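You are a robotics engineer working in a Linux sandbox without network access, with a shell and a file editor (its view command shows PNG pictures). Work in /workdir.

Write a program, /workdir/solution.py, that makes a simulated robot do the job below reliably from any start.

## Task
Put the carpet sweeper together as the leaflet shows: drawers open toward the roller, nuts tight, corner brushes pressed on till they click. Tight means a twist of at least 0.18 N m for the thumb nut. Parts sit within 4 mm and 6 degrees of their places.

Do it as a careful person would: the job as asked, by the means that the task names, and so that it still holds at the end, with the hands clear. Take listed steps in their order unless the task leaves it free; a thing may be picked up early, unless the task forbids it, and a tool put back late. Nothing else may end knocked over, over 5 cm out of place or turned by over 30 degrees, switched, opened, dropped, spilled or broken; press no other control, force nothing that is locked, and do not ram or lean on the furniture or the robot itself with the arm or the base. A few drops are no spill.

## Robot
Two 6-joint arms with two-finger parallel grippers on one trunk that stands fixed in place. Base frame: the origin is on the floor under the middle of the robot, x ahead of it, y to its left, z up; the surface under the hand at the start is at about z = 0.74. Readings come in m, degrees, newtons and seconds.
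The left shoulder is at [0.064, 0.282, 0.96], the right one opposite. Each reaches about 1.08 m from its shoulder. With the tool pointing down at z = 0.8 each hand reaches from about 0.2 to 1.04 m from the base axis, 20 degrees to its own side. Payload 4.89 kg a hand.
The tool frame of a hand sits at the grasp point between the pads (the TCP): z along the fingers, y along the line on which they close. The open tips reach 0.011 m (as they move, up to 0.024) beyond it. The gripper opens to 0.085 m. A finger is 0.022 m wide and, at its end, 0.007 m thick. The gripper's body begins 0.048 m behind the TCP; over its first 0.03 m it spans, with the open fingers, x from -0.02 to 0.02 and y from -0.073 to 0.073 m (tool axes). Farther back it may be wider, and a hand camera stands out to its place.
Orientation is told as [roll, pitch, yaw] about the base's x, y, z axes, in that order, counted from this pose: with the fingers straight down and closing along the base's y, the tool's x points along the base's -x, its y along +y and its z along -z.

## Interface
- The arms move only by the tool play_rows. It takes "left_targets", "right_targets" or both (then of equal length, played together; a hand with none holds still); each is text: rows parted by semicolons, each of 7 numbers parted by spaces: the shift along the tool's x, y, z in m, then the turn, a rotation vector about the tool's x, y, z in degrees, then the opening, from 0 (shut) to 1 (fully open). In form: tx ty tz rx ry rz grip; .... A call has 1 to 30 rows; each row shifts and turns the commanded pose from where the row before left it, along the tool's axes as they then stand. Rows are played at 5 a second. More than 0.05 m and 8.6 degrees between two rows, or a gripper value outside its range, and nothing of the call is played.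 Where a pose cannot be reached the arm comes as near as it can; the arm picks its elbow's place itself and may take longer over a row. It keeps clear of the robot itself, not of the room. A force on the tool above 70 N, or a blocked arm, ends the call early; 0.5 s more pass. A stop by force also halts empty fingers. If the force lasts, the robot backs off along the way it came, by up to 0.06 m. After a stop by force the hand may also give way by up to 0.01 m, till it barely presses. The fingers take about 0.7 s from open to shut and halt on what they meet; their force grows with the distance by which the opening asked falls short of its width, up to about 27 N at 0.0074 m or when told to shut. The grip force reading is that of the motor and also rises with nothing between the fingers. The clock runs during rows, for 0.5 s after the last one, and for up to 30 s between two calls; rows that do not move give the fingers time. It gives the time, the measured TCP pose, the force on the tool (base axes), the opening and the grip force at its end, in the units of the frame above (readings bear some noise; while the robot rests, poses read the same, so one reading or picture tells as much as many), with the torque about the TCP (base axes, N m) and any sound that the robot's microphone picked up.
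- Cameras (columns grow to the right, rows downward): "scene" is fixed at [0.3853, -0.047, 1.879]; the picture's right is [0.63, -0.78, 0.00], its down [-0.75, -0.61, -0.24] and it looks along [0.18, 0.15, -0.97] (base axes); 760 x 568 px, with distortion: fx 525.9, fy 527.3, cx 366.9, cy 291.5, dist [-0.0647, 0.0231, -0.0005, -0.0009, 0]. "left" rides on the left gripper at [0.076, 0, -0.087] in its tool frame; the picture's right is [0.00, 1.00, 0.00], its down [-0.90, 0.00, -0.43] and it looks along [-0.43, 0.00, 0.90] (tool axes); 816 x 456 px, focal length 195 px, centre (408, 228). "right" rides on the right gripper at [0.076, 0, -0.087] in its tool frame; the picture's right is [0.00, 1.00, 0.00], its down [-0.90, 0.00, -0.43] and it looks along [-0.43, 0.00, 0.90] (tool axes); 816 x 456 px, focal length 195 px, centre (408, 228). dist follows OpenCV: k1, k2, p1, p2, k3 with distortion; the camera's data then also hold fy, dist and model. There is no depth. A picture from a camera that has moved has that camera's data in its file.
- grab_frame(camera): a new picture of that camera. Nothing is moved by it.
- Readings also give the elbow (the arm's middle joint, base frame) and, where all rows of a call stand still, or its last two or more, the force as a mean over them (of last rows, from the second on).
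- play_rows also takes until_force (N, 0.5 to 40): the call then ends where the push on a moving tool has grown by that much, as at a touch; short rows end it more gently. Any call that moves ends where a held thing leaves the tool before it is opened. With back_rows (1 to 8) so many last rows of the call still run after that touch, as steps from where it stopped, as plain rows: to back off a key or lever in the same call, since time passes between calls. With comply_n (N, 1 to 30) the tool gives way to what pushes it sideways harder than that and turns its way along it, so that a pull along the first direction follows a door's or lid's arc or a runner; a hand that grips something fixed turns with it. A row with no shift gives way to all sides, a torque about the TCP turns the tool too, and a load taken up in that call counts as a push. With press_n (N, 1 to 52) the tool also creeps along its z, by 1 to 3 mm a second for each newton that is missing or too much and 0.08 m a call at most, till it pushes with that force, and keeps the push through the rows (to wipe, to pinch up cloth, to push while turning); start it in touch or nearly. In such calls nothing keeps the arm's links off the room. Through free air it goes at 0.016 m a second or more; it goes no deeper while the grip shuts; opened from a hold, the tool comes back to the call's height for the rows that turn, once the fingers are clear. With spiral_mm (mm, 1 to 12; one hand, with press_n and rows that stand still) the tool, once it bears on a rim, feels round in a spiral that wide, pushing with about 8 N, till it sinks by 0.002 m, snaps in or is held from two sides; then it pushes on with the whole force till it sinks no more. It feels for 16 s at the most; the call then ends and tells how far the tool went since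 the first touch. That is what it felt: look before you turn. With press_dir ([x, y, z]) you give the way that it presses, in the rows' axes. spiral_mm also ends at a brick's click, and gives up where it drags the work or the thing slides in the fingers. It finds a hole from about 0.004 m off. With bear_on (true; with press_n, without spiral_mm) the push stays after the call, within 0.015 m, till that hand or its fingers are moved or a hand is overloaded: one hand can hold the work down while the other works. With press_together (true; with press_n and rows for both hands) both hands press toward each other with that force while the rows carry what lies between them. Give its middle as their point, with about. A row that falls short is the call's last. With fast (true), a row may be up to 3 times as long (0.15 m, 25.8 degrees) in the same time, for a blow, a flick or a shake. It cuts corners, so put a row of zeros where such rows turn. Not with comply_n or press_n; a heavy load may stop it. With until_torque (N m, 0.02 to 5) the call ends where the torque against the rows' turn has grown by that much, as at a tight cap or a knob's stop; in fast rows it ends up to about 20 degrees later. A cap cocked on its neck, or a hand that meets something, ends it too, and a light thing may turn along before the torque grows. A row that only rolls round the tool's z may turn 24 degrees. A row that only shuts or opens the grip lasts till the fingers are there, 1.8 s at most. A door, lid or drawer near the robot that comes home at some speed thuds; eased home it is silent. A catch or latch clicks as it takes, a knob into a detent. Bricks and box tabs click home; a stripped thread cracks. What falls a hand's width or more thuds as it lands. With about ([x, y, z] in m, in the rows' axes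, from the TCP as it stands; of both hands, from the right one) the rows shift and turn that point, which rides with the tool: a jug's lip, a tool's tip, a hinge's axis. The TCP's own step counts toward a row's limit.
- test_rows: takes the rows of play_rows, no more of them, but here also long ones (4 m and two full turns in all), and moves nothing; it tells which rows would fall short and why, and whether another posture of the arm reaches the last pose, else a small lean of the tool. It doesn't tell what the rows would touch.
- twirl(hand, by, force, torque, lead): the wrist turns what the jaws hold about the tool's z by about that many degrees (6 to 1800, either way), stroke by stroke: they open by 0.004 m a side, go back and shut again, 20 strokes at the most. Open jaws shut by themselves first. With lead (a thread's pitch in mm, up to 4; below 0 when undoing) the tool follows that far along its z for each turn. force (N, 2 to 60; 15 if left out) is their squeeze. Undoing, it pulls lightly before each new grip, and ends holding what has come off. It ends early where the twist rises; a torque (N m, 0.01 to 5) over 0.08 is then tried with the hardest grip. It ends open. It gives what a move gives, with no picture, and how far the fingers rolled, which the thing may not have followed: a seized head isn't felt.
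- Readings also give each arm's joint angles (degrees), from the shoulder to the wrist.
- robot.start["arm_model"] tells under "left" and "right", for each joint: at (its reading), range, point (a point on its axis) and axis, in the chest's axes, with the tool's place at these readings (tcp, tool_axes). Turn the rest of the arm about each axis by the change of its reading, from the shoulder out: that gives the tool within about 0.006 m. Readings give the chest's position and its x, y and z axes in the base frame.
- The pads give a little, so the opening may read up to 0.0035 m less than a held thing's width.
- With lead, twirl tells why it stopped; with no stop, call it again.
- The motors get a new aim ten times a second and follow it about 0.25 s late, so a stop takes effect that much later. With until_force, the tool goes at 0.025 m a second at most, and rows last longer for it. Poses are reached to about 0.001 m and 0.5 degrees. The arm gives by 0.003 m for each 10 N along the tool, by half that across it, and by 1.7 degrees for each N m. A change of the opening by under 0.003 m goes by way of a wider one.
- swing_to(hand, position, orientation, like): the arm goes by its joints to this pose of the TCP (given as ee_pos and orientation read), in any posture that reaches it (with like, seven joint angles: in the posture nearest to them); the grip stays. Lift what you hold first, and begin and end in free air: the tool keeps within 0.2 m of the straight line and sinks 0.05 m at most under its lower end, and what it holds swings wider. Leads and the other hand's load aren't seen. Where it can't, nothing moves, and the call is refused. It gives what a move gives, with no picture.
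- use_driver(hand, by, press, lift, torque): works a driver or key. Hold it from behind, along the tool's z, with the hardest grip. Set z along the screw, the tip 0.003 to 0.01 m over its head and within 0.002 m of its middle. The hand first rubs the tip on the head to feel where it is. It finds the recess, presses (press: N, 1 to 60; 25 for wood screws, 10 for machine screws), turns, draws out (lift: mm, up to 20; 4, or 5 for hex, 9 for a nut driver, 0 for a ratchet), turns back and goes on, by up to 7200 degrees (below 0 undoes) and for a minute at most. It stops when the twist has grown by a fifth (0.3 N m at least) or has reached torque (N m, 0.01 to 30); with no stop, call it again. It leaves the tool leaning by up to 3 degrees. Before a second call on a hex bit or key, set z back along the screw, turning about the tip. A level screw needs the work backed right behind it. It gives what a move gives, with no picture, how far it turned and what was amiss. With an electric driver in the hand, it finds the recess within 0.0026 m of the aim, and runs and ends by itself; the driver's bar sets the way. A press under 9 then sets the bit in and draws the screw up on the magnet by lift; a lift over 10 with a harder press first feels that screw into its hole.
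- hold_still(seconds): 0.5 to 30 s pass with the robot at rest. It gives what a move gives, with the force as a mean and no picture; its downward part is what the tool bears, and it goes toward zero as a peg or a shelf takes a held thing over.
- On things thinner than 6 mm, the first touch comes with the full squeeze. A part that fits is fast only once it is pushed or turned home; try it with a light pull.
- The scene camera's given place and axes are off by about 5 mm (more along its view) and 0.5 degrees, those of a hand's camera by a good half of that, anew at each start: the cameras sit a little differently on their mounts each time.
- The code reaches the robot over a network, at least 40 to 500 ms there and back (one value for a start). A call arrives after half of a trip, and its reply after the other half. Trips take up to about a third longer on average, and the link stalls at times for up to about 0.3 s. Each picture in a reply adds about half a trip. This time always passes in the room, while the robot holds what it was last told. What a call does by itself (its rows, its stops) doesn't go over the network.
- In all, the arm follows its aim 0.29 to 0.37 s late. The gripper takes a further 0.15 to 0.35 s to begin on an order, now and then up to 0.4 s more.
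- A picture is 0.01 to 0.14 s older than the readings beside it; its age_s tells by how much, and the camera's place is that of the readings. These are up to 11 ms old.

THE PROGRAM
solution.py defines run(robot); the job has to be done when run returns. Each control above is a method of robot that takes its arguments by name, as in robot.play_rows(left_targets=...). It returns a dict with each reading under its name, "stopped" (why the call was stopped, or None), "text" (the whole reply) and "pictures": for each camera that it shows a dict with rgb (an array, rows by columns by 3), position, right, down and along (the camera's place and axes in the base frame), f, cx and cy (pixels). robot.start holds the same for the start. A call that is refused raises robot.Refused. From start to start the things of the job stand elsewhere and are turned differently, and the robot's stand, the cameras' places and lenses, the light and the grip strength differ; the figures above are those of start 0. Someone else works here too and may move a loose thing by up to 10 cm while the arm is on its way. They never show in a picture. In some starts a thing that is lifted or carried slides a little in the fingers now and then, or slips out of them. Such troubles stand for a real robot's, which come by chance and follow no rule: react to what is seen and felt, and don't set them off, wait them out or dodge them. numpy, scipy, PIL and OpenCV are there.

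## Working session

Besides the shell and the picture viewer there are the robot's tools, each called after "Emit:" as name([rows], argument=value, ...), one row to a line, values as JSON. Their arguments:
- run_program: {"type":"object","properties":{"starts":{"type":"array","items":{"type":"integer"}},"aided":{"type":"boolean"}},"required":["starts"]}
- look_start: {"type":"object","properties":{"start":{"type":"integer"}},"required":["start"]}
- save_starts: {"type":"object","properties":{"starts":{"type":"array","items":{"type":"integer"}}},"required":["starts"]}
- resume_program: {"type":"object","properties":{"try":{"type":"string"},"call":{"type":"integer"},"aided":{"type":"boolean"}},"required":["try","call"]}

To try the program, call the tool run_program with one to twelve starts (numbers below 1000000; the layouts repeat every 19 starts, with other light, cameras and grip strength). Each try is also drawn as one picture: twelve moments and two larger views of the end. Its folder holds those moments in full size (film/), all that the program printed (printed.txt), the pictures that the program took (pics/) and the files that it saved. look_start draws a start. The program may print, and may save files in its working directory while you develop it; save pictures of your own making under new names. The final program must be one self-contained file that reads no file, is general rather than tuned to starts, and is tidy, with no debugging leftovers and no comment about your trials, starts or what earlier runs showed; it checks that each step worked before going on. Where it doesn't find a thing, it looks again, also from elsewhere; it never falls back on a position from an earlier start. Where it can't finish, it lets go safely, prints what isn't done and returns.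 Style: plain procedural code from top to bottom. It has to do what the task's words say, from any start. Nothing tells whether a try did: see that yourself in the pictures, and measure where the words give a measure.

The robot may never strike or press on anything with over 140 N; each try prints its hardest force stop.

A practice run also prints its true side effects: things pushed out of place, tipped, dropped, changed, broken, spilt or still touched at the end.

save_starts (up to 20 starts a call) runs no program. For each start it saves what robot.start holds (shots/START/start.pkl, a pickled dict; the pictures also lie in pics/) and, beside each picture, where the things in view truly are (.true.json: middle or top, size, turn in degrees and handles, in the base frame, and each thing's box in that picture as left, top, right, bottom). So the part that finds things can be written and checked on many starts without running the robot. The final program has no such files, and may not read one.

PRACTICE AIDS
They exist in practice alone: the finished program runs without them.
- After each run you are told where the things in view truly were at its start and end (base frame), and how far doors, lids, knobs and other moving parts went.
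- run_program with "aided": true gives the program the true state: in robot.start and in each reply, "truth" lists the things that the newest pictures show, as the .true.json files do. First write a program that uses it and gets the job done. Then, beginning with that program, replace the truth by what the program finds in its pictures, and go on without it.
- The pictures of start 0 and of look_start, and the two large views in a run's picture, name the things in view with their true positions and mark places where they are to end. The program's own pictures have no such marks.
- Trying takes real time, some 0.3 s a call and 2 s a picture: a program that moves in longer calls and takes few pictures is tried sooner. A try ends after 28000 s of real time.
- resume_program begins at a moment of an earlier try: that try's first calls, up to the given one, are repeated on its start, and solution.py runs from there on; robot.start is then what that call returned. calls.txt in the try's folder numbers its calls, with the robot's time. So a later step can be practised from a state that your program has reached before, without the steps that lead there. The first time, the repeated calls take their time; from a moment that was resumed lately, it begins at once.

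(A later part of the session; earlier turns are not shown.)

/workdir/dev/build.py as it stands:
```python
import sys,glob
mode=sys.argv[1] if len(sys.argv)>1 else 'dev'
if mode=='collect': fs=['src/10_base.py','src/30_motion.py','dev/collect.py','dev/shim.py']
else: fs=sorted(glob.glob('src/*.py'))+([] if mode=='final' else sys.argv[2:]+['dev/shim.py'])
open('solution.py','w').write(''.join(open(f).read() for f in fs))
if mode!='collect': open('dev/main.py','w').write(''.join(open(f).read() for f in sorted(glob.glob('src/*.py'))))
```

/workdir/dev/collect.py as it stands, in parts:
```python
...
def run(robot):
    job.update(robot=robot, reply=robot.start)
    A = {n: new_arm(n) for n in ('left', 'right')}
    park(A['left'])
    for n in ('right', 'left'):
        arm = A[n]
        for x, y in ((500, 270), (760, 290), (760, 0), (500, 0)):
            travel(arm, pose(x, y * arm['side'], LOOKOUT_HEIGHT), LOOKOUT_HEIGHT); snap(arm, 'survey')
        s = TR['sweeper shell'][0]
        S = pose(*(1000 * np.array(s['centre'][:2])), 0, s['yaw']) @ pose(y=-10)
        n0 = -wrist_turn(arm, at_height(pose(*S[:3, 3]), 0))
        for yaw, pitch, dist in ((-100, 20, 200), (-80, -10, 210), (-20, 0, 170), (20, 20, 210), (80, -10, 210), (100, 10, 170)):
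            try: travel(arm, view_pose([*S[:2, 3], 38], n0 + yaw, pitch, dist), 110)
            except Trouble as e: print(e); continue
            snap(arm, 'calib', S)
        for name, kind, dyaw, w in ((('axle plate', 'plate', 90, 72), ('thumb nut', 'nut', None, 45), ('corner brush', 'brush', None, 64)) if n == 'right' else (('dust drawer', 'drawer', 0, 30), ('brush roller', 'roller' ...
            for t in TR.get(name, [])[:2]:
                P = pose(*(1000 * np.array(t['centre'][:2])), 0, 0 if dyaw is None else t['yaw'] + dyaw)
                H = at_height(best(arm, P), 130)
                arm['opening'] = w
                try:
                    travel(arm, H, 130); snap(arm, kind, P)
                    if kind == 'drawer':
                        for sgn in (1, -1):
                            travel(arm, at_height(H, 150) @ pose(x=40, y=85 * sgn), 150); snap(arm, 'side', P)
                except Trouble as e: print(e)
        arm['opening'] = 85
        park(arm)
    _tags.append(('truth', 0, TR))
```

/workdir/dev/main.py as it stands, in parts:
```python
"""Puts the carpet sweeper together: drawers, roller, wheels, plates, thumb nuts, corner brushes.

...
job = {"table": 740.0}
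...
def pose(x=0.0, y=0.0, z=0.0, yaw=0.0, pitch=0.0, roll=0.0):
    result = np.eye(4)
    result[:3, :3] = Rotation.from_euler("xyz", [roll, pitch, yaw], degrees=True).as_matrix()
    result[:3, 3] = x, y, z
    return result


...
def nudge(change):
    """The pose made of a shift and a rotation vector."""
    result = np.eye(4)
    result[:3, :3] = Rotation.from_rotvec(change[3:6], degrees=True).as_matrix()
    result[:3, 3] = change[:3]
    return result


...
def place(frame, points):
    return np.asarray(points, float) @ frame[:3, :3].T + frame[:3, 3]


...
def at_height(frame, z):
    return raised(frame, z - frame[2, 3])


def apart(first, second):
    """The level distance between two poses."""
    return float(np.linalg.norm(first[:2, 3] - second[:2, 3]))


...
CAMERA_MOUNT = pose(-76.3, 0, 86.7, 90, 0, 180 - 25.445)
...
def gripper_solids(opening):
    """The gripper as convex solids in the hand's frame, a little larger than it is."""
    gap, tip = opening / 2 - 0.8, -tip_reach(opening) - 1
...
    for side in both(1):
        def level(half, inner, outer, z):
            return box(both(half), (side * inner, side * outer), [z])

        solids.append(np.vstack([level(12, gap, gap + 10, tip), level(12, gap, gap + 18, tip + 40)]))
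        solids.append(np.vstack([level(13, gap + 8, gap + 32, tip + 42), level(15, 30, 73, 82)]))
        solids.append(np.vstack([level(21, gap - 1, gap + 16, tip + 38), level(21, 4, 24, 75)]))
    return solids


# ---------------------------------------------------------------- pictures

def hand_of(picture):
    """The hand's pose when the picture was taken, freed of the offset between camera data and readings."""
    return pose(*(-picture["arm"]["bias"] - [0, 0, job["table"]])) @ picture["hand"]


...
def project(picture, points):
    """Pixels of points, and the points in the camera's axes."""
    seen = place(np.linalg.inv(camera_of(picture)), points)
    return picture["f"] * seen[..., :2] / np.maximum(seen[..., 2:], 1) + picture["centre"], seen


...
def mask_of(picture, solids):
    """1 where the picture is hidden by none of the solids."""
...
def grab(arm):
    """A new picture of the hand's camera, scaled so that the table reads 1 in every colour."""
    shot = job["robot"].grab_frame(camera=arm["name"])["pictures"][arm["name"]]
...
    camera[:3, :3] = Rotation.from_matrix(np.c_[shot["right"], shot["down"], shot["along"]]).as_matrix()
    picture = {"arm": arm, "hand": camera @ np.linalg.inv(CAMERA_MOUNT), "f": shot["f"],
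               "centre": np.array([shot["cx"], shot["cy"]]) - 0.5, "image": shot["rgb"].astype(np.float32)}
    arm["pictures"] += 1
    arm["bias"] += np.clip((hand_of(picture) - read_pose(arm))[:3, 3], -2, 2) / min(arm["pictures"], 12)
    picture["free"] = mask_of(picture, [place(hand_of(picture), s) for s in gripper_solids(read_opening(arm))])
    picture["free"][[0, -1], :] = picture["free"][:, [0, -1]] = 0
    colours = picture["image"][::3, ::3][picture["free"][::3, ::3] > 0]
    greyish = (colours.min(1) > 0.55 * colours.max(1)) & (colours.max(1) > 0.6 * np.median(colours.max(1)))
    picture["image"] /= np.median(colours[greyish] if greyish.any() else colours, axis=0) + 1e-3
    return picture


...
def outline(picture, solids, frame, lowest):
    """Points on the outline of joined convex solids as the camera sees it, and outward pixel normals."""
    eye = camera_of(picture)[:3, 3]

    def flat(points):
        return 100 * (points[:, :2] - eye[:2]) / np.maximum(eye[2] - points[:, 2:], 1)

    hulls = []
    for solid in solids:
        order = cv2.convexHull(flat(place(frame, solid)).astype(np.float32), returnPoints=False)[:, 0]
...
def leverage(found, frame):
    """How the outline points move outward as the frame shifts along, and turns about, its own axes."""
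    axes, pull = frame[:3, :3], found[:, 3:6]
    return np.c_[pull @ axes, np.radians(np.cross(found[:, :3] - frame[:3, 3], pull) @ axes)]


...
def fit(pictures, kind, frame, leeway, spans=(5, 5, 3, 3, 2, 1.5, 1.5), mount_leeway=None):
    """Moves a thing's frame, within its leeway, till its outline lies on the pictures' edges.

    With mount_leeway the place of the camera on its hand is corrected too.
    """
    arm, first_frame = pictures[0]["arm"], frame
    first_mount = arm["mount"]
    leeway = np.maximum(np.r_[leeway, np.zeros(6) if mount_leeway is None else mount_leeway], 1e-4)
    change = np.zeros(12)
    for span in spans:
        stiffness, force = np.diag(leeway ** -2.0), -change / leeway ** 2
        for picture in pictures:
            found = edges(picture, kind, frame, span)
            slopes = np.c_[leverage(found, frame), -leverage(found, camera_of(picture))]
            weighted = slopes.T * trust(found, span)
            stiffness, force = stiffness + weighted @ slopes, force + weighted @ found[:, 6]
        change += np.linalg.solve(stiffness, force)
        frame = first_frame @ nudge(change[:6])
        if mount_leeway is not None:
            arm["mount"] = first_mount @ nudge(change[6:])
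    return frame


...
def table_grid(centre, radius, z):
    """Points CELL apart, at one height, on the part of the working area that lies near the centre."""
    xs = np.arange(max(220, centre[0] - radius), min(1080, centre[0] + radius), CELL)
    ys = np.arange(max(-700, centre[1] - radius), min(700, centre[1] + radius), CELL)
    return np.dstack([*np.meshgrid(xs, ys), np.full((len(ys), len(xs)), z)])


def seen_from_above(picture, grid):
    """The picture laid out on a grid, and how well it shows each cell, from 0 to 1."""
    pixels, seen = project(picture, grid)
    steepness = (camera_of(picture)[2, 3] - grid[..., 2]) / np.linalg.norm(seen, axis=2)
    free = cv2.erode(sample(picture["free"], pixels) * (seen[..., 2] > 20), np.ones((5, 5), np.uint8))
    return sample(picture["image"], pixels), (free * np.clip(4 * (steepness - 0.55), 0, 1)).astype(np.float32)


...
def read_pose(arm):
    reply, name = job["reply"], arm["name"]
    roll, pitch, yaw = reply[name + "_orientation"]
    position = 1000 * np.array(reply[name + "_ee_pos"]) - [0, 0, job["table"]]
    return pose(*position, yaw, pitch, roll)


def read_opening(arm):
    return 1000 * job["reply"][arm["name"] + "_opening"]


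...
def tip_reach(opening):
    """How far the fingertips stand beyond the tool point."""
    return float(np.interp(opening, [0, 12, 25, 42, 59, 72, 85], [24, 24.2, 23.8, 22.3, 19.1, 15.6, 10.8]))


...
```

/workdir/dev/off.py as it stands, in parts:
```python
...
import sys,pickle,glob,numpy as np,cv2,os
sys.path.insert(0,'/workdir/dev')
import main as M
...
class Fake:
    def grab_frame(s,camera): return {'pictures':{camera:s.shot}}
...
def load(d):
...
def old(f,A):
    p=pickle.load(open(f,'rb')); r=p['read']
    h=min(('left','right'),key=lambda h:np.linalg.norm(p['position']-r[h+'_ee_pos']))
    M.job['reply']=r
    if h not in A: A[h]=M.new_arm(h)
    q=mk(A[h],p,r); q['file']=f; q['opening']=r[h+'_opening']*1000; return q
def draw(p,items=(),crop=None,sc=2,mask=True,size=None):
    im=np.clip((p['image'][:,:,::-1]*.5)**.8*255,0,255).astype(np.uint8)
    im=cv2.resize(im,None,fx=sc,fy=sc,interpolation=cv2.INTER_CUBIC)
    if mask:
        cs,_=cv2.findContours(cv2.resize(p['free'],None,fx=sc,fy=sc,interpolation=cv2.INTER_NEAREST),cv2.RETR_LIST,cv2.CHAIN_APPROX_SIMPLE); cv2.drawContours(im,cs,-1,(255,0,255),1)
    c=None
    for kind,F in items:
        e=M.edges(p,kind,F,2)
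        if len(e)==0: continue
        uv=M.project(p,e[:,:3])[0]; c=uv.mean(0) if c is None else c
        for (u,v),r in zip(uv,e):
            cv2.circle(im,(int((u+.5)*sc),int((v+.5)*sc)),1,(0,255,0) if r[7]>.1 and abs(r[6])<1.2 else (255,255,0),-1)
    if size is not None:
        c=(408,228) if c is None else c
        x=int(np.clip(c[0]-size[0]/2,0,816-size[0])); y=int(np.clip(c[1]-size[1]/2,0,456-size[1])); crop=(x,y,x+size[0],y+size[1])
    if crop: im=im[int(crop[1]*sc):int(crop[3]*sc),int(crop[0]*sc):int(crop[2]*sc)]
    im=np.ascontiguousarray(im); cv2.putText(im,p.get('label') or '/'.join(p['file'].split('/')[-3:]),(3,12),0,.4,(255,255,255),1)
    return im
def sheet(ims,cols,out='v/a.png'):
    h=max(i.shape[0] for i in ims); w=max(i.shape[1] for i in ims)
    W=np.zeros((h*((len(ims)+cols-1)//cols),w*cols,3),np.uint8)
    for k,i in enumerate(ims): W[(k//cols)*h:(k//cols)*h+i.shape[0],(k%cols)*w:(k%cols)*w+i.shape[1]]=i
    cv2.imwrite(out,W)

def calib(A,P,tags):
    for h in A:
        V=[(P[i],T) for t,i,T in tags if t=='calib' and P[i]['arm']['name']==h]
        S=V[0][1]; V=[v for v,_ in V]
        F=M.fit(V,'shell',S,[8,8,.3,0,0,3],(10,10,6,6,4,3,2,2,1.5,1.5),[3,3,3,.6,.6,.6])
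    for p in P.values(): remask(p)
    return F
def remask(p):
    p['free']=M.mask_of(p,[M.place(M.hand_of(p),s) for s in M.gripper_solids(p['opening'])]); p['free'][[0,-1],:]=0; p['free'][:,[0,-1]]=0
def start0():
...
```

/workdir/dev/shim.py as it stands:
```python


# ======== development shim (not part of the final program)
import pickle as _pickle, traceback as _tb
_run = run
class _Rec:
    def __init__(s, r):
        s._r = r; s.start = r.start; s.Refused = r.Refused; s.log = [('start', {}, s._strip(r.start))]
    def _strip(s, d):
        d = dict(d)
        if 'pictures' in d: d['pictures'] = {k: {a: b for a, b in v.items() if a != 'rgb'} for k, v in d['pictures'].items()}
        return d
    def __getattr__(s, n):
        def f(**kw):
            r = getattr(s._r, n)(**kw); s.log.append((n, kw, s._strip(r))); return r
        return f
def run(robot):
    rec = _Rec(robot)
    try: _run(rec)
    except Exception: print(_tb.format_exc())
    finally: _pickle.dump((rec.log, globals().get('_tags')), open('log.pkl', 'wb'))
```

View /workdir/v/a.png

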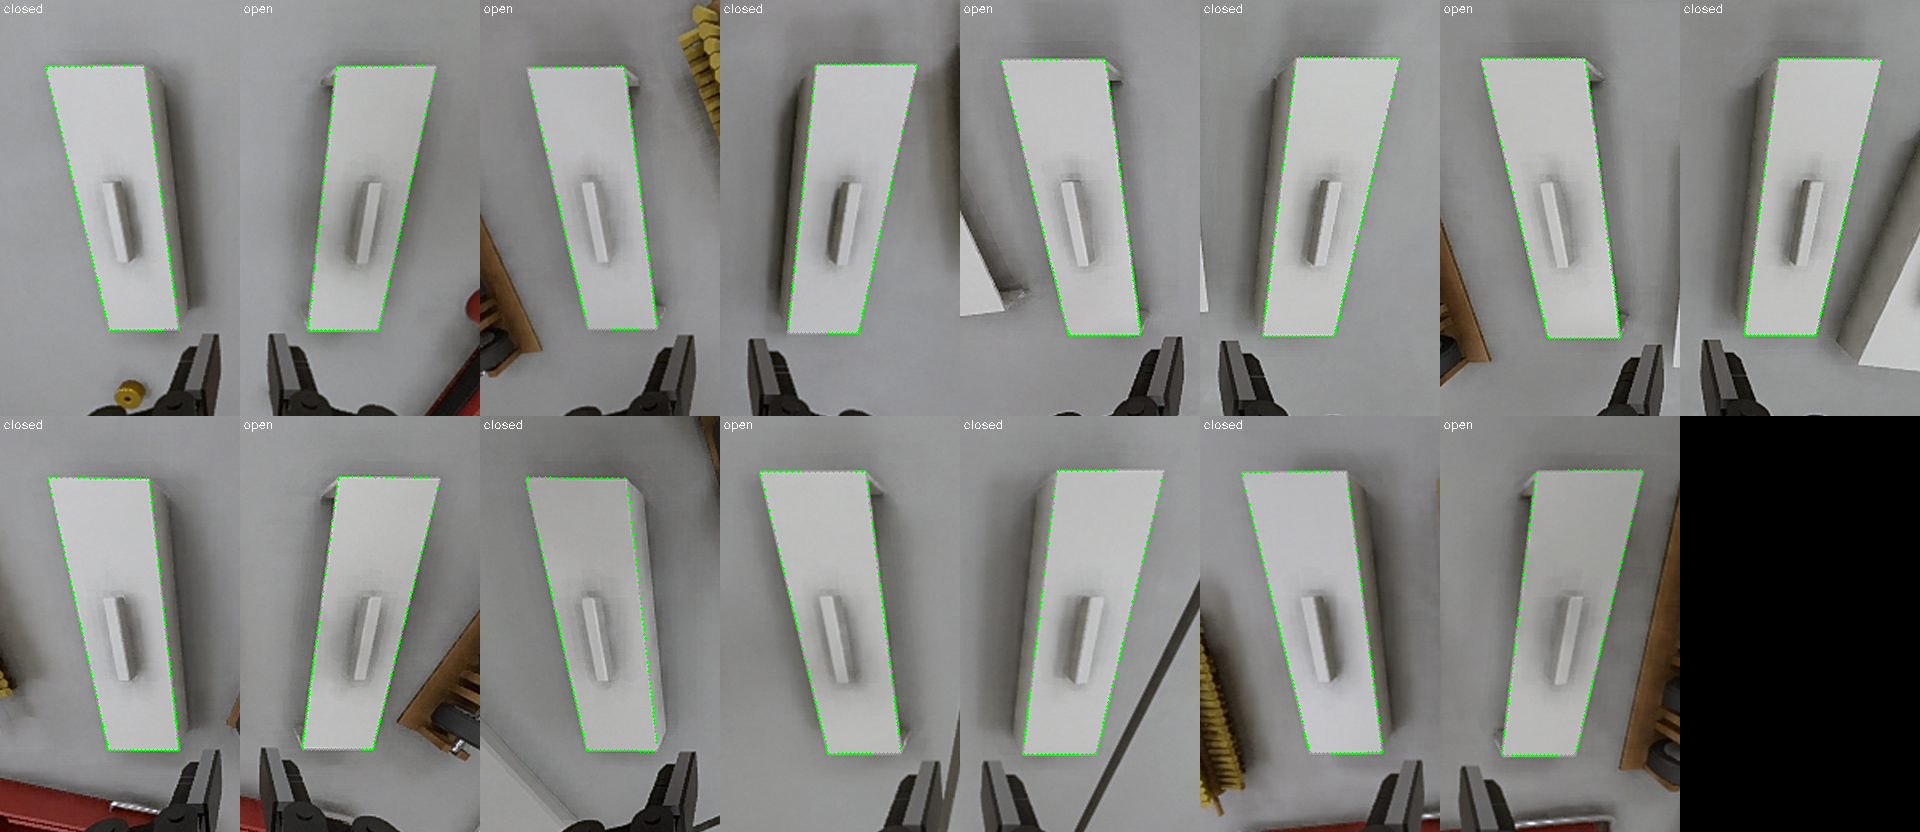

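```bash
cd /workdir
cat > src/20_vision.py <<'E'


# ---------------------------------------------------------------- the things

def box(xs, ys, zs):
    return np.array([(x, y, z) for x in xs for y in ys for z in zs], float)


def disc(radius, heights, x=0.0, y=0.0):
    turn = np.radians(np.arange(0, 360, 10))
    return np.array([(x + radius * np.cos(a), y + radius * np.sin(a), z) for z in heights for a in turn])


def both(value):
    return -value, value


RIM = 38.8
HALF_TURNS = [pose(), pose(yaw=180)]
ANY_TURNS = [pose(yaw=yaw) for yaw in range(0, 360, 15)]

# How each thing looks:
#   colour   weights on red, green and blue under which it stands out from the table
#   solids   convex bodies that make up its outline, trusted only above the height "lowest"; holes likewise
#   edge     height of its clearest edges; repeat: the turn after which it looks the same
#   rests    heights at which its frame may lie
LOOKS = {
    "shell": dict(colour=(1.6, -3.2, 1.6), lowest=RIM - 0.1, edge=RIM, repeat=360, rests=[0], holes=[],
                  solids=[box(both(133.65), both(93.65), (0, RIM))] + [disc(18.75, (0, RIM), x, -112) for x in both(115)]),
    "drawer": dict(colour=(0.8, 0.8, 0.8), lowest=0, edge=35, repeat=180, rests=[0], holes=[],
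                   solids=[box(both(82.75), both(26.85), [34.9])]),
    "roller": dict(colour=(0, 2, -2), lowest=-9, edge=3, repeat=180, rests=[24], holes=[],
                   solids=[np.vstack([box(both(71.5), both(26.6), both(2)), box(both(71.5), both(15.5), [22.5])]),
                           disc(3, both(97))[:, [2, 0, 1]]]),
    "wheel": dict(colour=(-3.8, 0, 2.6), lowest=-99, edge=4, repeat=180, rests=[34], holes=[],
                  solids=[np.vstack([disc(26.8, both(5)), disc(24, both(7.9))])[:, [0, 2, 1]]]),
    "plate": dict(colour=(-1.6, 0, 1.6), lowest=6.9, edge=7, repeat=180, rests=[10, 0],
                  solids=[box(both(93.75), both(28.85), (0, 7))],
                  holes=[box((31.4 * side, 88.5 * side), both(11.65), [7]) for side in both(1)] + [disc(3.8, [7])]),
    "nut": dict(colour=(0, 2, -2), lowest=0, edge=11, repeat=0, rests=[0],
                solids=[disc(12.2, [13])], holes=[disc(3.2, [13])]),
    "brush": dict(colour=(0, 2, -2), lowest=0, edge=19, repeat=0, rests=[0],
                  solids=[disc(22.5, [20])], holes=[disc(9.5, [18.5])]),
}

# How each part is handled, in the order of the leaflet:
#   slots    its places in the shell's frame (x along the roller, y toward the handle)
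#   entry    how far above its slot it is still clear of the shell
#   bulk     the room that it takes
#   grasps   hand poses in its frame; turns: the turns that make no difference to it
#   width    the opening at which it is held, between those for taking it and for letting it go
PARTS = {
    "drawer": dict(slots=[pose(0, 61.7, 3.5), pose(0, -61.7, 3.5, 180)], entry=40,
                   bulk=box(both(83), both(27), (0, 35)), turns=[pose()],
                   grasps=[pose(0, 0, 61, yaw) for yaw in (0, 180)], take=30, width=8.1, leave=22),
    "roller": dict(slots=[pose(0, 0, 33.5)], entry=15,
                   bulk=box(both(97), both(27), both(24)), turns=HALF_TURNS,
                   grasps=[pose(x, 0, 29.5) for x in (0, 25, -25)], take=46, width=31.6, leave=42),
    "wheel": dict(slots=[pose(x, y, 34) for x in both(107) for y in both(60)], entry=15,
                  bulk=box(both(27), both(9), both(27)),
                  turns=[half @ pose(pitch=pitch) for half in HALF_TURNS for pitch in (0, -12, 12, -24, 24)],
                  grasps=[pose(z=35.5)], take=32, width=16, leave=26),
    "plate": dict(slots=[pose(x, 0, RIM, 90) for x in both(107)], entry=27,
                  bulk=box(both(94), both(29), (0, 7)), turns=HALF_TURNS,
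                  grasps=[pose(x, 0, 20.3) for x in (44, -44)], take=74, width=58, leave=66),
    "nut": dict(slots=[pose(x, 0, RIM + 7) for x in both(107)], entry=18,
                bulk=disc(13, (0, 13)), turns=ANY_TURNS,
                grasps=[pose(z=25.5)], take=44, width=24.6, leave=37),
    "brush": dict(slots=[pose(x, -112, RIM, 90) for x in both(115)], entry=16,
                  bulk=disc(23, (0, 22)), turns=ANY_TURNS,
                  grasps=[pose(z=31)], take=64, width=45, leave=54),
}


def gripper_solids(opening):
    """The gripper as convex solids in the hand's frame, a little larger than it is."""
    gap, tip = opening / 2 - 0.8, -tip_reach(opening) - 1
    solids = [np.vstack([box(both(17), both(24), [51]), box(both(36), both(40), [75])])]
    links = [((12, gap, gap + 10, tip), (12, gap, gap + 18, tip + 40)),
             ((13, gap + 8, gap + 32, tip + 42), (15, 30, 73, 82)),
             ((21, gap - 1, gap + 16, tip + 38), (21, 4, 24, 75))]
    for side in both(1):
        for link in links:
            solids.append(np.vstack([box(both(x), (side * inner, side * outer), [z]) for x, inner, outer, z in link]))
    return solids


# ---------------------------------------------------------------- pictures

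def hand_of(picture):
    """The hand's pose when the picture was taken, freed of the offset between camera data and readings."""
    return pose(*(-picture["arm"]["bias"] - [0, 0, job["table"]])) @ picture["hand"]


def camera_of(picture):
    return hand_of(picture) @ picture["arm"]["mount"]


def project(picture, points):
    """Pixels of points, and the points in the camera's axes."""
    seen = place(np.linalg.inv(camera_of(picture)), points)
    return picture["f"] * seen[..., :2] / np.maximum(seen[..., 2:], 1) + picture["centre"], seen


def sample(image, pixels):
    pixels = np.clip(pixels, -9999, 9999).astype(np.float32)
    return cv2.remap(image, pixels[..., 0], pixels[..., 1], cv2.INTER_LINEAR)


def masked(picture, solids):
    """The picture with what the solids hide marked as not free."""
    free = picture["free"].copy()
    for solid in solids:
        pixels, seen = project(picture, solid)
        if seen[:, 2].min() > 5:
            cv2.fillConvexPoly(free, cv2.convexHull(np.round(pixels).astype(np.int32)), 0)
    return {**picture, "free": free}


def grab(arm):
    """A new picture of the hand's camera, scaled so that the table reads 1 in every colour."""
    shot = job["robot"].grab_frame(camera=arm["name"])["pictures"][arm["name"]]
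    camera = pose(*1000 * np.array(shot["position"]))
    camera[:3, :3] = Rotation.from_matrix(np.c_[shot["right"], shot["down"], shot["along"]]).as_matrix()
    image = shot["rgb"].astype(np.float32)
    picture = {"arm": arm, "hand": camera @ np.linalg.inv(CAMERA_MOUNT), "f": shot["f"],
               "centre": np.array([shot["cx"], shot["cy"]]) - 0.5,
               "free": np.pad(np.ones(np.subtract(image.shape[:2], 2), np.float32), 1)}
    arm["pictures"] += 1
    arm["bias"] += np.clip((hand_of(picture) - read_pose(arm))[:3, 3], -2, 2) / min(arm["pictures"], 12)
    picture = masked(picture, [place(hand_of(picture), solid) for solid in gripper_solids(read_opening(arm))])
    colours = image[::3, ::3][picture["free"][::3, ::3] > 0]
    greyish = (colours.min(1) > 0.55 * colours.max(1)) & (colours.max(1) > 0.6 * np.median(colours.max(1)))
    picture["image"] = image / (np.median(colours[greyish] if greyish.any() else colours, axis=0) + 1e-3)
    return picture


def standing_out(image, kind):
    """How much more each pixel has of the thing's colour than the table has."""
    return (image - 1) @ np.float32(LOOKS[kind]["colour"])


# ---------------------------------------------------------------- fitting outlines

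def outline(picture, solids, frame, lowest):
    """Points on the outline of joined convex solids as the camera sees it, and outward pixel normals."""
    eye = camera_of(picture)[:3, 3]

    def flat(own):
        points = place(frame, own)
        return 100 * (points[:, :2] - eye[:2]) / np.maximum(eye[2] - points[:, 2:], 1)

    hulls = [solid[cv2.convexHull(flat(solid).astype(np.float32), returnPoints=False)[:, 0]] for solid in solids]
    points, tangents = [np.zeros((0, 3))], [np.zeros((0, 3))]
    for hull in hulls:
        sides = np.roll(hull, -1, 0) - hull
        counts = np.maximum(1, np.round(np.linalg.norm(sides, axis=1) / 3)).astype(int)
        which = np.repeat(np.arange(len(hull)), counts)
        share = np.concatenate([(np.arange(count) + 0.5) / count for count in counts])
        own = hull[which] + share[:, None] * sides[which]
        keep = own[:, 2] >= lowest
        for other in hulls:
            if other is not hull:
                corners = flat(other)
                ways = np.roll(corners, -1, 0) - corners
                inward = ways[:, ::-1] * [-1, 1] / (np.linalg.norm(ways, axis=1, keepdims=True) + 1e-9)
                keep &= ((flat(own)[:, None] - corners) * inward).sum(2).min(1) < -1
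        points.append(place(frame, own[keep]))
        tangents.append(sides[which][keep] @ frame[:3, :3].T)
    points, tangents = np.vstack(points), np.vstack(tangents)
    along = project(picture, points + 0.01 * tangents)[0] - project(picture, points)[0]
    return points, along[:, ::-1] * [-1, 1] / (np.linalg.norm(along, axis=1, keepdims=True) + 1e-12)


def edges(picture, kind, frame, span):
    """Looks for the edge within span pixels of each visible point of the thing's outline.

    Gives rows of: the point (3), the pixels that it moves outward per mm of shift (3),
    the edge's offset in pixels, its strength, and how much the colour inside it stands out.
    """
    look = LOOKS[kind]
    outer, inner = (outline(picture, look[key], frame, look["lowest"]) for key in ("solids", "holes"))
    points, normals = np.vstack([outer[0], inner[0]]), np.vstack([outer[1], -inner[1]])
    if not len(points):
        return np.zeros((0, 9))
    pixels, seen = project(picture, points)
    steps = np.arange(-span - 1.5, span + 1.51, 0.5)
    line = pixels[:, None] + steps[:, None] * normals[:, None]
    beside = normals[:, None, ::-1] * [-1, 1]
    profile = standing_out(sum(sample(picture["image"], line + shift * beside) for shift in (-0.8, 0, 0.8)) / 3, kind)
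    free = sample(picture["free"], line) > 0.99
    fall = (profile[:, :-4] - profile[:, 4:]) * free[:, 2:-2]
    before, here, after = fall[:, :-2], fall[:, 1:-1], fall[:, 2:]
    peaks = np.where((here >= before) & (here > after), here, 0)
    best = np.arange(len(points)), (peaks * np.exp(-0.5 * (steps[3:-3] / span) ** 2)).argmax(1)
    bend = np.minimum(before[best] - 2 * here[best] + after[best], -1e-6)
    offset = steps[3:-3][best[1]] + np.clip(0.25 * (before[best] - after[best]) / bend, -0.5, 0.5)
    pull = np.c_[normals, -(normals * seen[:, :2]).sum(1) / seen[:, 2]] * picture["f"] / seen[:, 2:]
    rows = np.c_[points, pull @ camera_of(picture)[:3, :3].T, offset, peaks[best], profile[best]]
    return rows[free[:, abs(steps) <= 2].all(1) & (seen[:, 2] > 20)]


def leverage(found, frame):
    """How the outline points move outward as the frame shifts along, and turns about, its own axes."""
    axes, pull = frame[:3, :3], found[:, 3:6]
    return np.c_[pull @ axes, np.radians(np.cross(found[:, :3] - frame[:3, 3], pull) @ axes)]


def agreement(pictures, kind, frame):
    """The share of the visible outline at which the pictures show an edge of the thing's colour."""
    found = np.vstack([edges(picture, kind, frame, 2) for picture in pictures])
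    good = (abs(found[:, 6]) < 1.3) & (found[:, 7] > 0.1) & (found[:, 8] > 0.15)
    return float(good.sum() / max(len(found), 20))


def fit(pictures, kind, frame, leeway, spans=(5, 5, 3, 3, 2, 1.5, 1.5), mount_leeway=None):
    """Moves a thing's frame, within its leeway, till its outline lies on the pictures' edges.

    With mount_leeway the place of the camera on its hand is corrected too.
    """
    arm, first_frame = pictures[0]["arm"], frame
    first_mount = arm["mount"]
    leeway = np.maximum(np.r_[leeway, np.zeros(6) if mount_leeway is None else mount_leeway], 1e-4)
    change = np.zeros(12)
    for span in spans:
        stiffness, force = np.diag(leeway ** -2.0), -change / leeway ** 2
        for picture in pictures:
            found = edges(picture, kind, frame, span)
            slopes = np.c_[leverage(found, frame), -leverage(found, camera_of(picture))]
            weighted = slopes.T * np.clip(found[:, 7] / 0.12 - 0.5, 0, 1) / (1 + (3 * found[:, 6] / span) ** 2)
            stiffness, force = stiffness + weighted @ slopes, force + weighted @ found[:, 6]
        change += np.linalg.solve(stiffness, force)
        frame = first_frame @ nudge(change[:6])
        if mount_leeway is not None:
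            arm["mount"] = first_mount @ nudge(change[6:])
    return frame


def fit_level(pictures, kind, frame):
    """Fits a thing that lies level at a known height."""
    return fit(pictures, kind, frame, [6, 6, 0, 0, 0, 4 if LOOKS[kind]["repeat"] else 0])


# ---------------------------------------------------------------- searching the table

CELL = 3.0


def table_grid(centre, radius, z):
    """Points CELL apart, at one height, on the part of the working area that lies near the centre."""
    xs = np.arange(max(200, centre[0] - radius), min(1150, centre[0] + radius), CELL)
    ys = np.arange(max(-720, centre[1] - radius), min(720, centre[1] + radius), CELL)
    return np.dstack([*np.meshgrid(xs, ys), np.full((len(ys), len(xs)), z)])


def seen_from_above(picture, grid):
    """The picture laid out on a grid, and how well it shows each cell, from 0 to 1."""
    pixels, seen = project(picture, grid)
    steepness = (camera_of(picture)[2, 3] - grid[..., 2]) / np.linalg.norm(seen, axis=2)
    free = cv2.erode(np.float32((sample(picture["free"], pixels) > 0.99) & (seen[..., 2] > 20)), np.ones((5, 5)))
    return sample(picture["image"], pixels), np.float32(free * np.clip(2.5 * (steepness - 0.55), 0, 1) ** 2)


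def slopes_of(values):
    smooth = cv2.GaussianBlur(np.float32(values), (0, 0), 0.9)
    return np.stack([cv2.Sobel(smooth, -1, 1, 0, scale=0.125), cv2.Sobel(smooth, -1, 0, 1, scale=0.125)])


def footprint(kind, yaw, size):
    """The thing seen from above on a square of 2 size + 1 cells."""
    fine = np.zeros((4 * (2 * size + 1),) * 2, np.uint8)
    for key, shade in ("solids", 255), ("holes", 0):
        for solid in LOOKS[kind][key]:
            corners = 4 * (place(pose(yaw=yaw), solid)[:, :2] / CELL + size) + 1.5
            cv2.fillConvexPoly(fine, cv2.convexHull(np.round(corners).astype(np.int32)), shade)
    return cv2.resize(fine, None, fx=0.25, fy=0.25, interpolation=cv2.INTER_AREA) / np.float32(255)


def likely_places(pictures, kind, centre, radius, count):
    """The poses near the centre at which the table, seen from above, best matches the thing's footprint."""
    look = LOOKS[kind]
    size = int(np.linalg.norm(np.vstack(look["solids"])[:, :2], axis=1).max() / CELL) + 4
    grid = table_grid(centre, radius + size * CELL, look["rests"][0] + look["edge"])
    field, total = np.zeros((3, *grid.shape[:2]), np.float32), np.zeros(grid.shape[:2], np.float32)
    for picture in pictures:
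        image, weight = seen_from_above(picture, grid)
        shade = np.maximum(standing_out(image, kind), -0.1)
        slopes = slopes_of(shade)
        field += weight * np.stack([*slopes / np.sqrt((slopes ** 2).sum(0) + 0.06 ** 2), np.clip(shade / 0.4, 0, 1)])
        total += weight
    field /= np.maximum(total, 0.3)
    yaws, scores = np.arange(0, max(look["repeat"], 1), 4), []
    for yaw in yaws:
        shape = footprint(kind, yaw, size)
        rims = slopes_of(shape)
        patterns = *rims / np.linalg.norm(rims, axis=0).sum(), shape / shape.sum()
        across, along, filled = (cv2.filter2D(layer, -1, pattern, borderType=cv2.BORDER_CONSTANT)
                                 for layer, pattern in zip(field, patterns))
        scores.append((across + along) * np.sqrt(np.maximum(filled, 0)))
    best, turn = np.max(scores, 0), np.argmax(scores, 0)
    best[np.linalg.norm(grid[..., :2] - centre[:2], axis=2) > radius] = 0
    places = []
    while len(places) < count and best.max() > 0.15:
        cell = np.unravel_index(best.argmax(), best.shape)
        places.append(pose(*grid[cell][:2], look["rests"][0], yaws[turn[cell]]))
        best[np.linalg.norm(grid - grid[cell], axis=2) < 22] = 0
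    return places


def find(pictures, kind, centre, radius, count):
    """The things of a kind that the pictures show near the centre, the best seen first."""
    found = []
    for rough in likely_places(pictures, kind, centre, radius, count):
        views = [picture for picture in pictures if len(edges(picture, kind, rough, 2)) >= 20]
        views = sorted(views, key=lambda picture: apart(camera_of(picture), rough))[:2]
        if len(views) < min(2, len(pictures)):
            continue
        fits = [fit_level(views, kind, at_height(rough, z)) for z in LOOKS[kind]["rests"]]
        frame = max(fits, key=lambda frame: agreement(views, kind, frame))
        shares = [agreement([view], kind, frame) for view in views]
        if max(shares) > 0.66 and min(shares) > 0.4:
            found.append((np.mean(shares), frame))
    frames = []
    for _, frame in sorted(found, key=lambda pair: -pair[0]):
        if all(apart(frame, other) > 15 for other in frames):
            frames.append(frame)
    return frames


def clutter(pictures, grid):
    """1 at the cells of a grid that aren't seen to be bare table."""
    marks, total = np.zeros(grid.shape[:2]), np.zeros(grid.shape[:2])
    for picture in pictures:
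        image, weight = seen_from_above(picture, grid)
        grey = image.mean(2)
        odd = (np.ptp(image, axis=2) > 0.2 * grey) | (grey < 0.45) | (np.linalg.norm(slopes_of(grey), axis=0) > 0.045)
        marks, total = marks + weight * odd, total + weight
    return np.uint8((marks > 0.4 * total) | (total < 0.1))
E
python3 dev/build.py; cat > /tmp/t.py <<'E'
import sys; sys.path.insert(0,'/workdir/dev')
from off import *
import time,json
N={'shell':'sweeper shell','drawer':'dust drawer','roller':'brush roller','wheel':'sweeper wheel','plate':'axle plate','nut':'thumb nut','brush':'corner brush'}
ims=[]
for k in (1,4,9,10):
    A,P,tags,log=load(f'runs/011_start{k}'); calib(A,P,tags)
    TR=[t for f in glob.glob(f'shots/{k}/pics/*.true.json') for t in json.load(open(f))['things']]
    V=[P[i] for t,i,T in tags if t=='survey']
    for t in N:
        t0=time.time(); s=''
        for F in M.find(V,t,np.array([650,0]),2000,10 if t=='wheel' else 5):
            d=min([np.linalg.norm(1000*np.array(u['centre'][:2])-F[:2,3]) for u in TR if u['name']==N[t]])
            W=sorted([p for p in V if len(M.edges(p,t,F,2))>=20],key=lambda p:M.apart(M.camera_of(p),F))[:2]
            s+=f" [{d:.0f} z{F[2,3]:.0f} "+' '.join('%.2f'%M.agreement([w],t,F) for w in W)+']'
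        print(k,t,s,round(time.time()-t0,1))
    g=M.table_grid([650,0],2000,0); ims.append(cv2.resize(255*M.clutter(V,g)[...,None].repeat(3,2),None,fx=1.5,fy=1.5))
sheet(ims,4)
E
python3 - <<'E'
s=open('/workdir/dev/off.py').read()
s=s.replace("""    p['free']=M.mask_of(p,[M.place(M.hand_of(p),s) for s in M.gripper_solids(p['opening'])]); p['free'][[0,-1],:]=0; p['free'][:,[0,-1]]=0""","""    p['free'][1:-1,1:-1]=1; p['free']=M.masked(p,[M.place(M.hand_of(p),s) for s in M.gripper_solids(p['opening'])])['free']""")
s=s.replace("cv2.resize(p['free'],None","cv2.resize(np.uint8(p['free']),None").replace("r[7]>.1 and abs(r[6])<1.2","r[7]>.1 and abs(r[6])<1.3 and r[8]>.15")
open('/workdir/dev/off.py','w').write(s)
E
python3 /tmp/t.py
```

```text
1 shell  [12 z0 1.00 1.00] 7.2
1 drawer  [2 z-0 1.00 0.98] [0 z0 1.00 0.78] [22 z-0 0.66 0.80] [19 z0 0.68 0.67] [23 z0 0.66 0.66] 4.3
1 roller  [2 z24 0.82 0.90] 3.3
1 wheel  [331 z34 0.78 0.95] [3 z34 0.88 0.77] [3 z34 0.98 0.60] 3.8
1 plate  [1 z10 1.00 1.00] [2 z10 1.00 0.99] 4.0
1 nut  [1 z-0 0.96 0.92] [1 z-0 0.86 0.96] 1.0
1 brush  [2 z-0 1.00 0.93] [1 z-0 1.00 0.90] 1.1
4 shell  [10 z0 1.00 1.00] [64 z0 0.95 0.94] 6.7
4 drawer  [1 z-0 1.00 1.00] [1 z0 1.00 1.00] [24 z-0 0.64 0.71] [25 z-0 0.64 0.68] 3.9
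4 roller  [1 z24 0.78 0.78] 3.0
4 wheel  [2 z34 0.94 0.93] [1 z34 0.94 0.90] [2 z34 0.93 0.76] [1 z34 0.80 0.84] 3.3
4 plate  [1 z10 1.00 1.00] [0 z10 1.00 0.97] 3.7
4 nut  [1 z0 0.97 1.00] [1 z0 0.89 0.94] 1.0
4 brush  [1 z-0 1.00 1.00] [1 z-0 1.00 0.97] 1.0
9 shell  [10 z0 1.00 1.00] [46 z0 0.90 0.88] [63 z0 0.70 0.71] [65 z0 0.69 0.69] 6.8
9 drawer  [1 z-0 1.00 1.00] [2 z-0 0.92 1.00] [19 z-0 0.67 0.68] [26 z-0 0.65 0.67] 3.7
9 roller  [1 z24 0.81 0.81] 3.1
9 wheel  [1 z34 0.98 0.96] [1 z34 0.80 0.96] [2 z34 0.92 0.83] 3.4
9 plate  [2 z10 1.00 1.00] [1 z10 1.00 0.99] 3.8
9 nut  [1 z0 1.00 0.99] [2 z-0 0.97 0.99] [605 z0 0.68 0.50] 1.2
9 brush  [2 z-0 1.00 0.90] [1 z-0 1.00 0.89] 1.0
10 shell  [10 z0 1.00 0.76] 6.5
10 drawer  [2 z0 1.00 0.95] [3 z0 0.74 0.75] [20 z0 0.66 0.62] 3.8
10 roller  [2 z24 0.82 0.83] 2.9
10 wheel  [4 z34 0.58 0.95] [3 z34 0.72 0.76] 3.4
10 plate  [5 z10 0.93 0.91] [4 z10 1.00 0.80] 4.1
10 nut  [1 z-0 0.83 0.90] [5 z-0 0.71 0.85] 1.0
10 brush  [1 z-0 1.00 1.00] [1 z-0 1.00 0.71] 1.0
```

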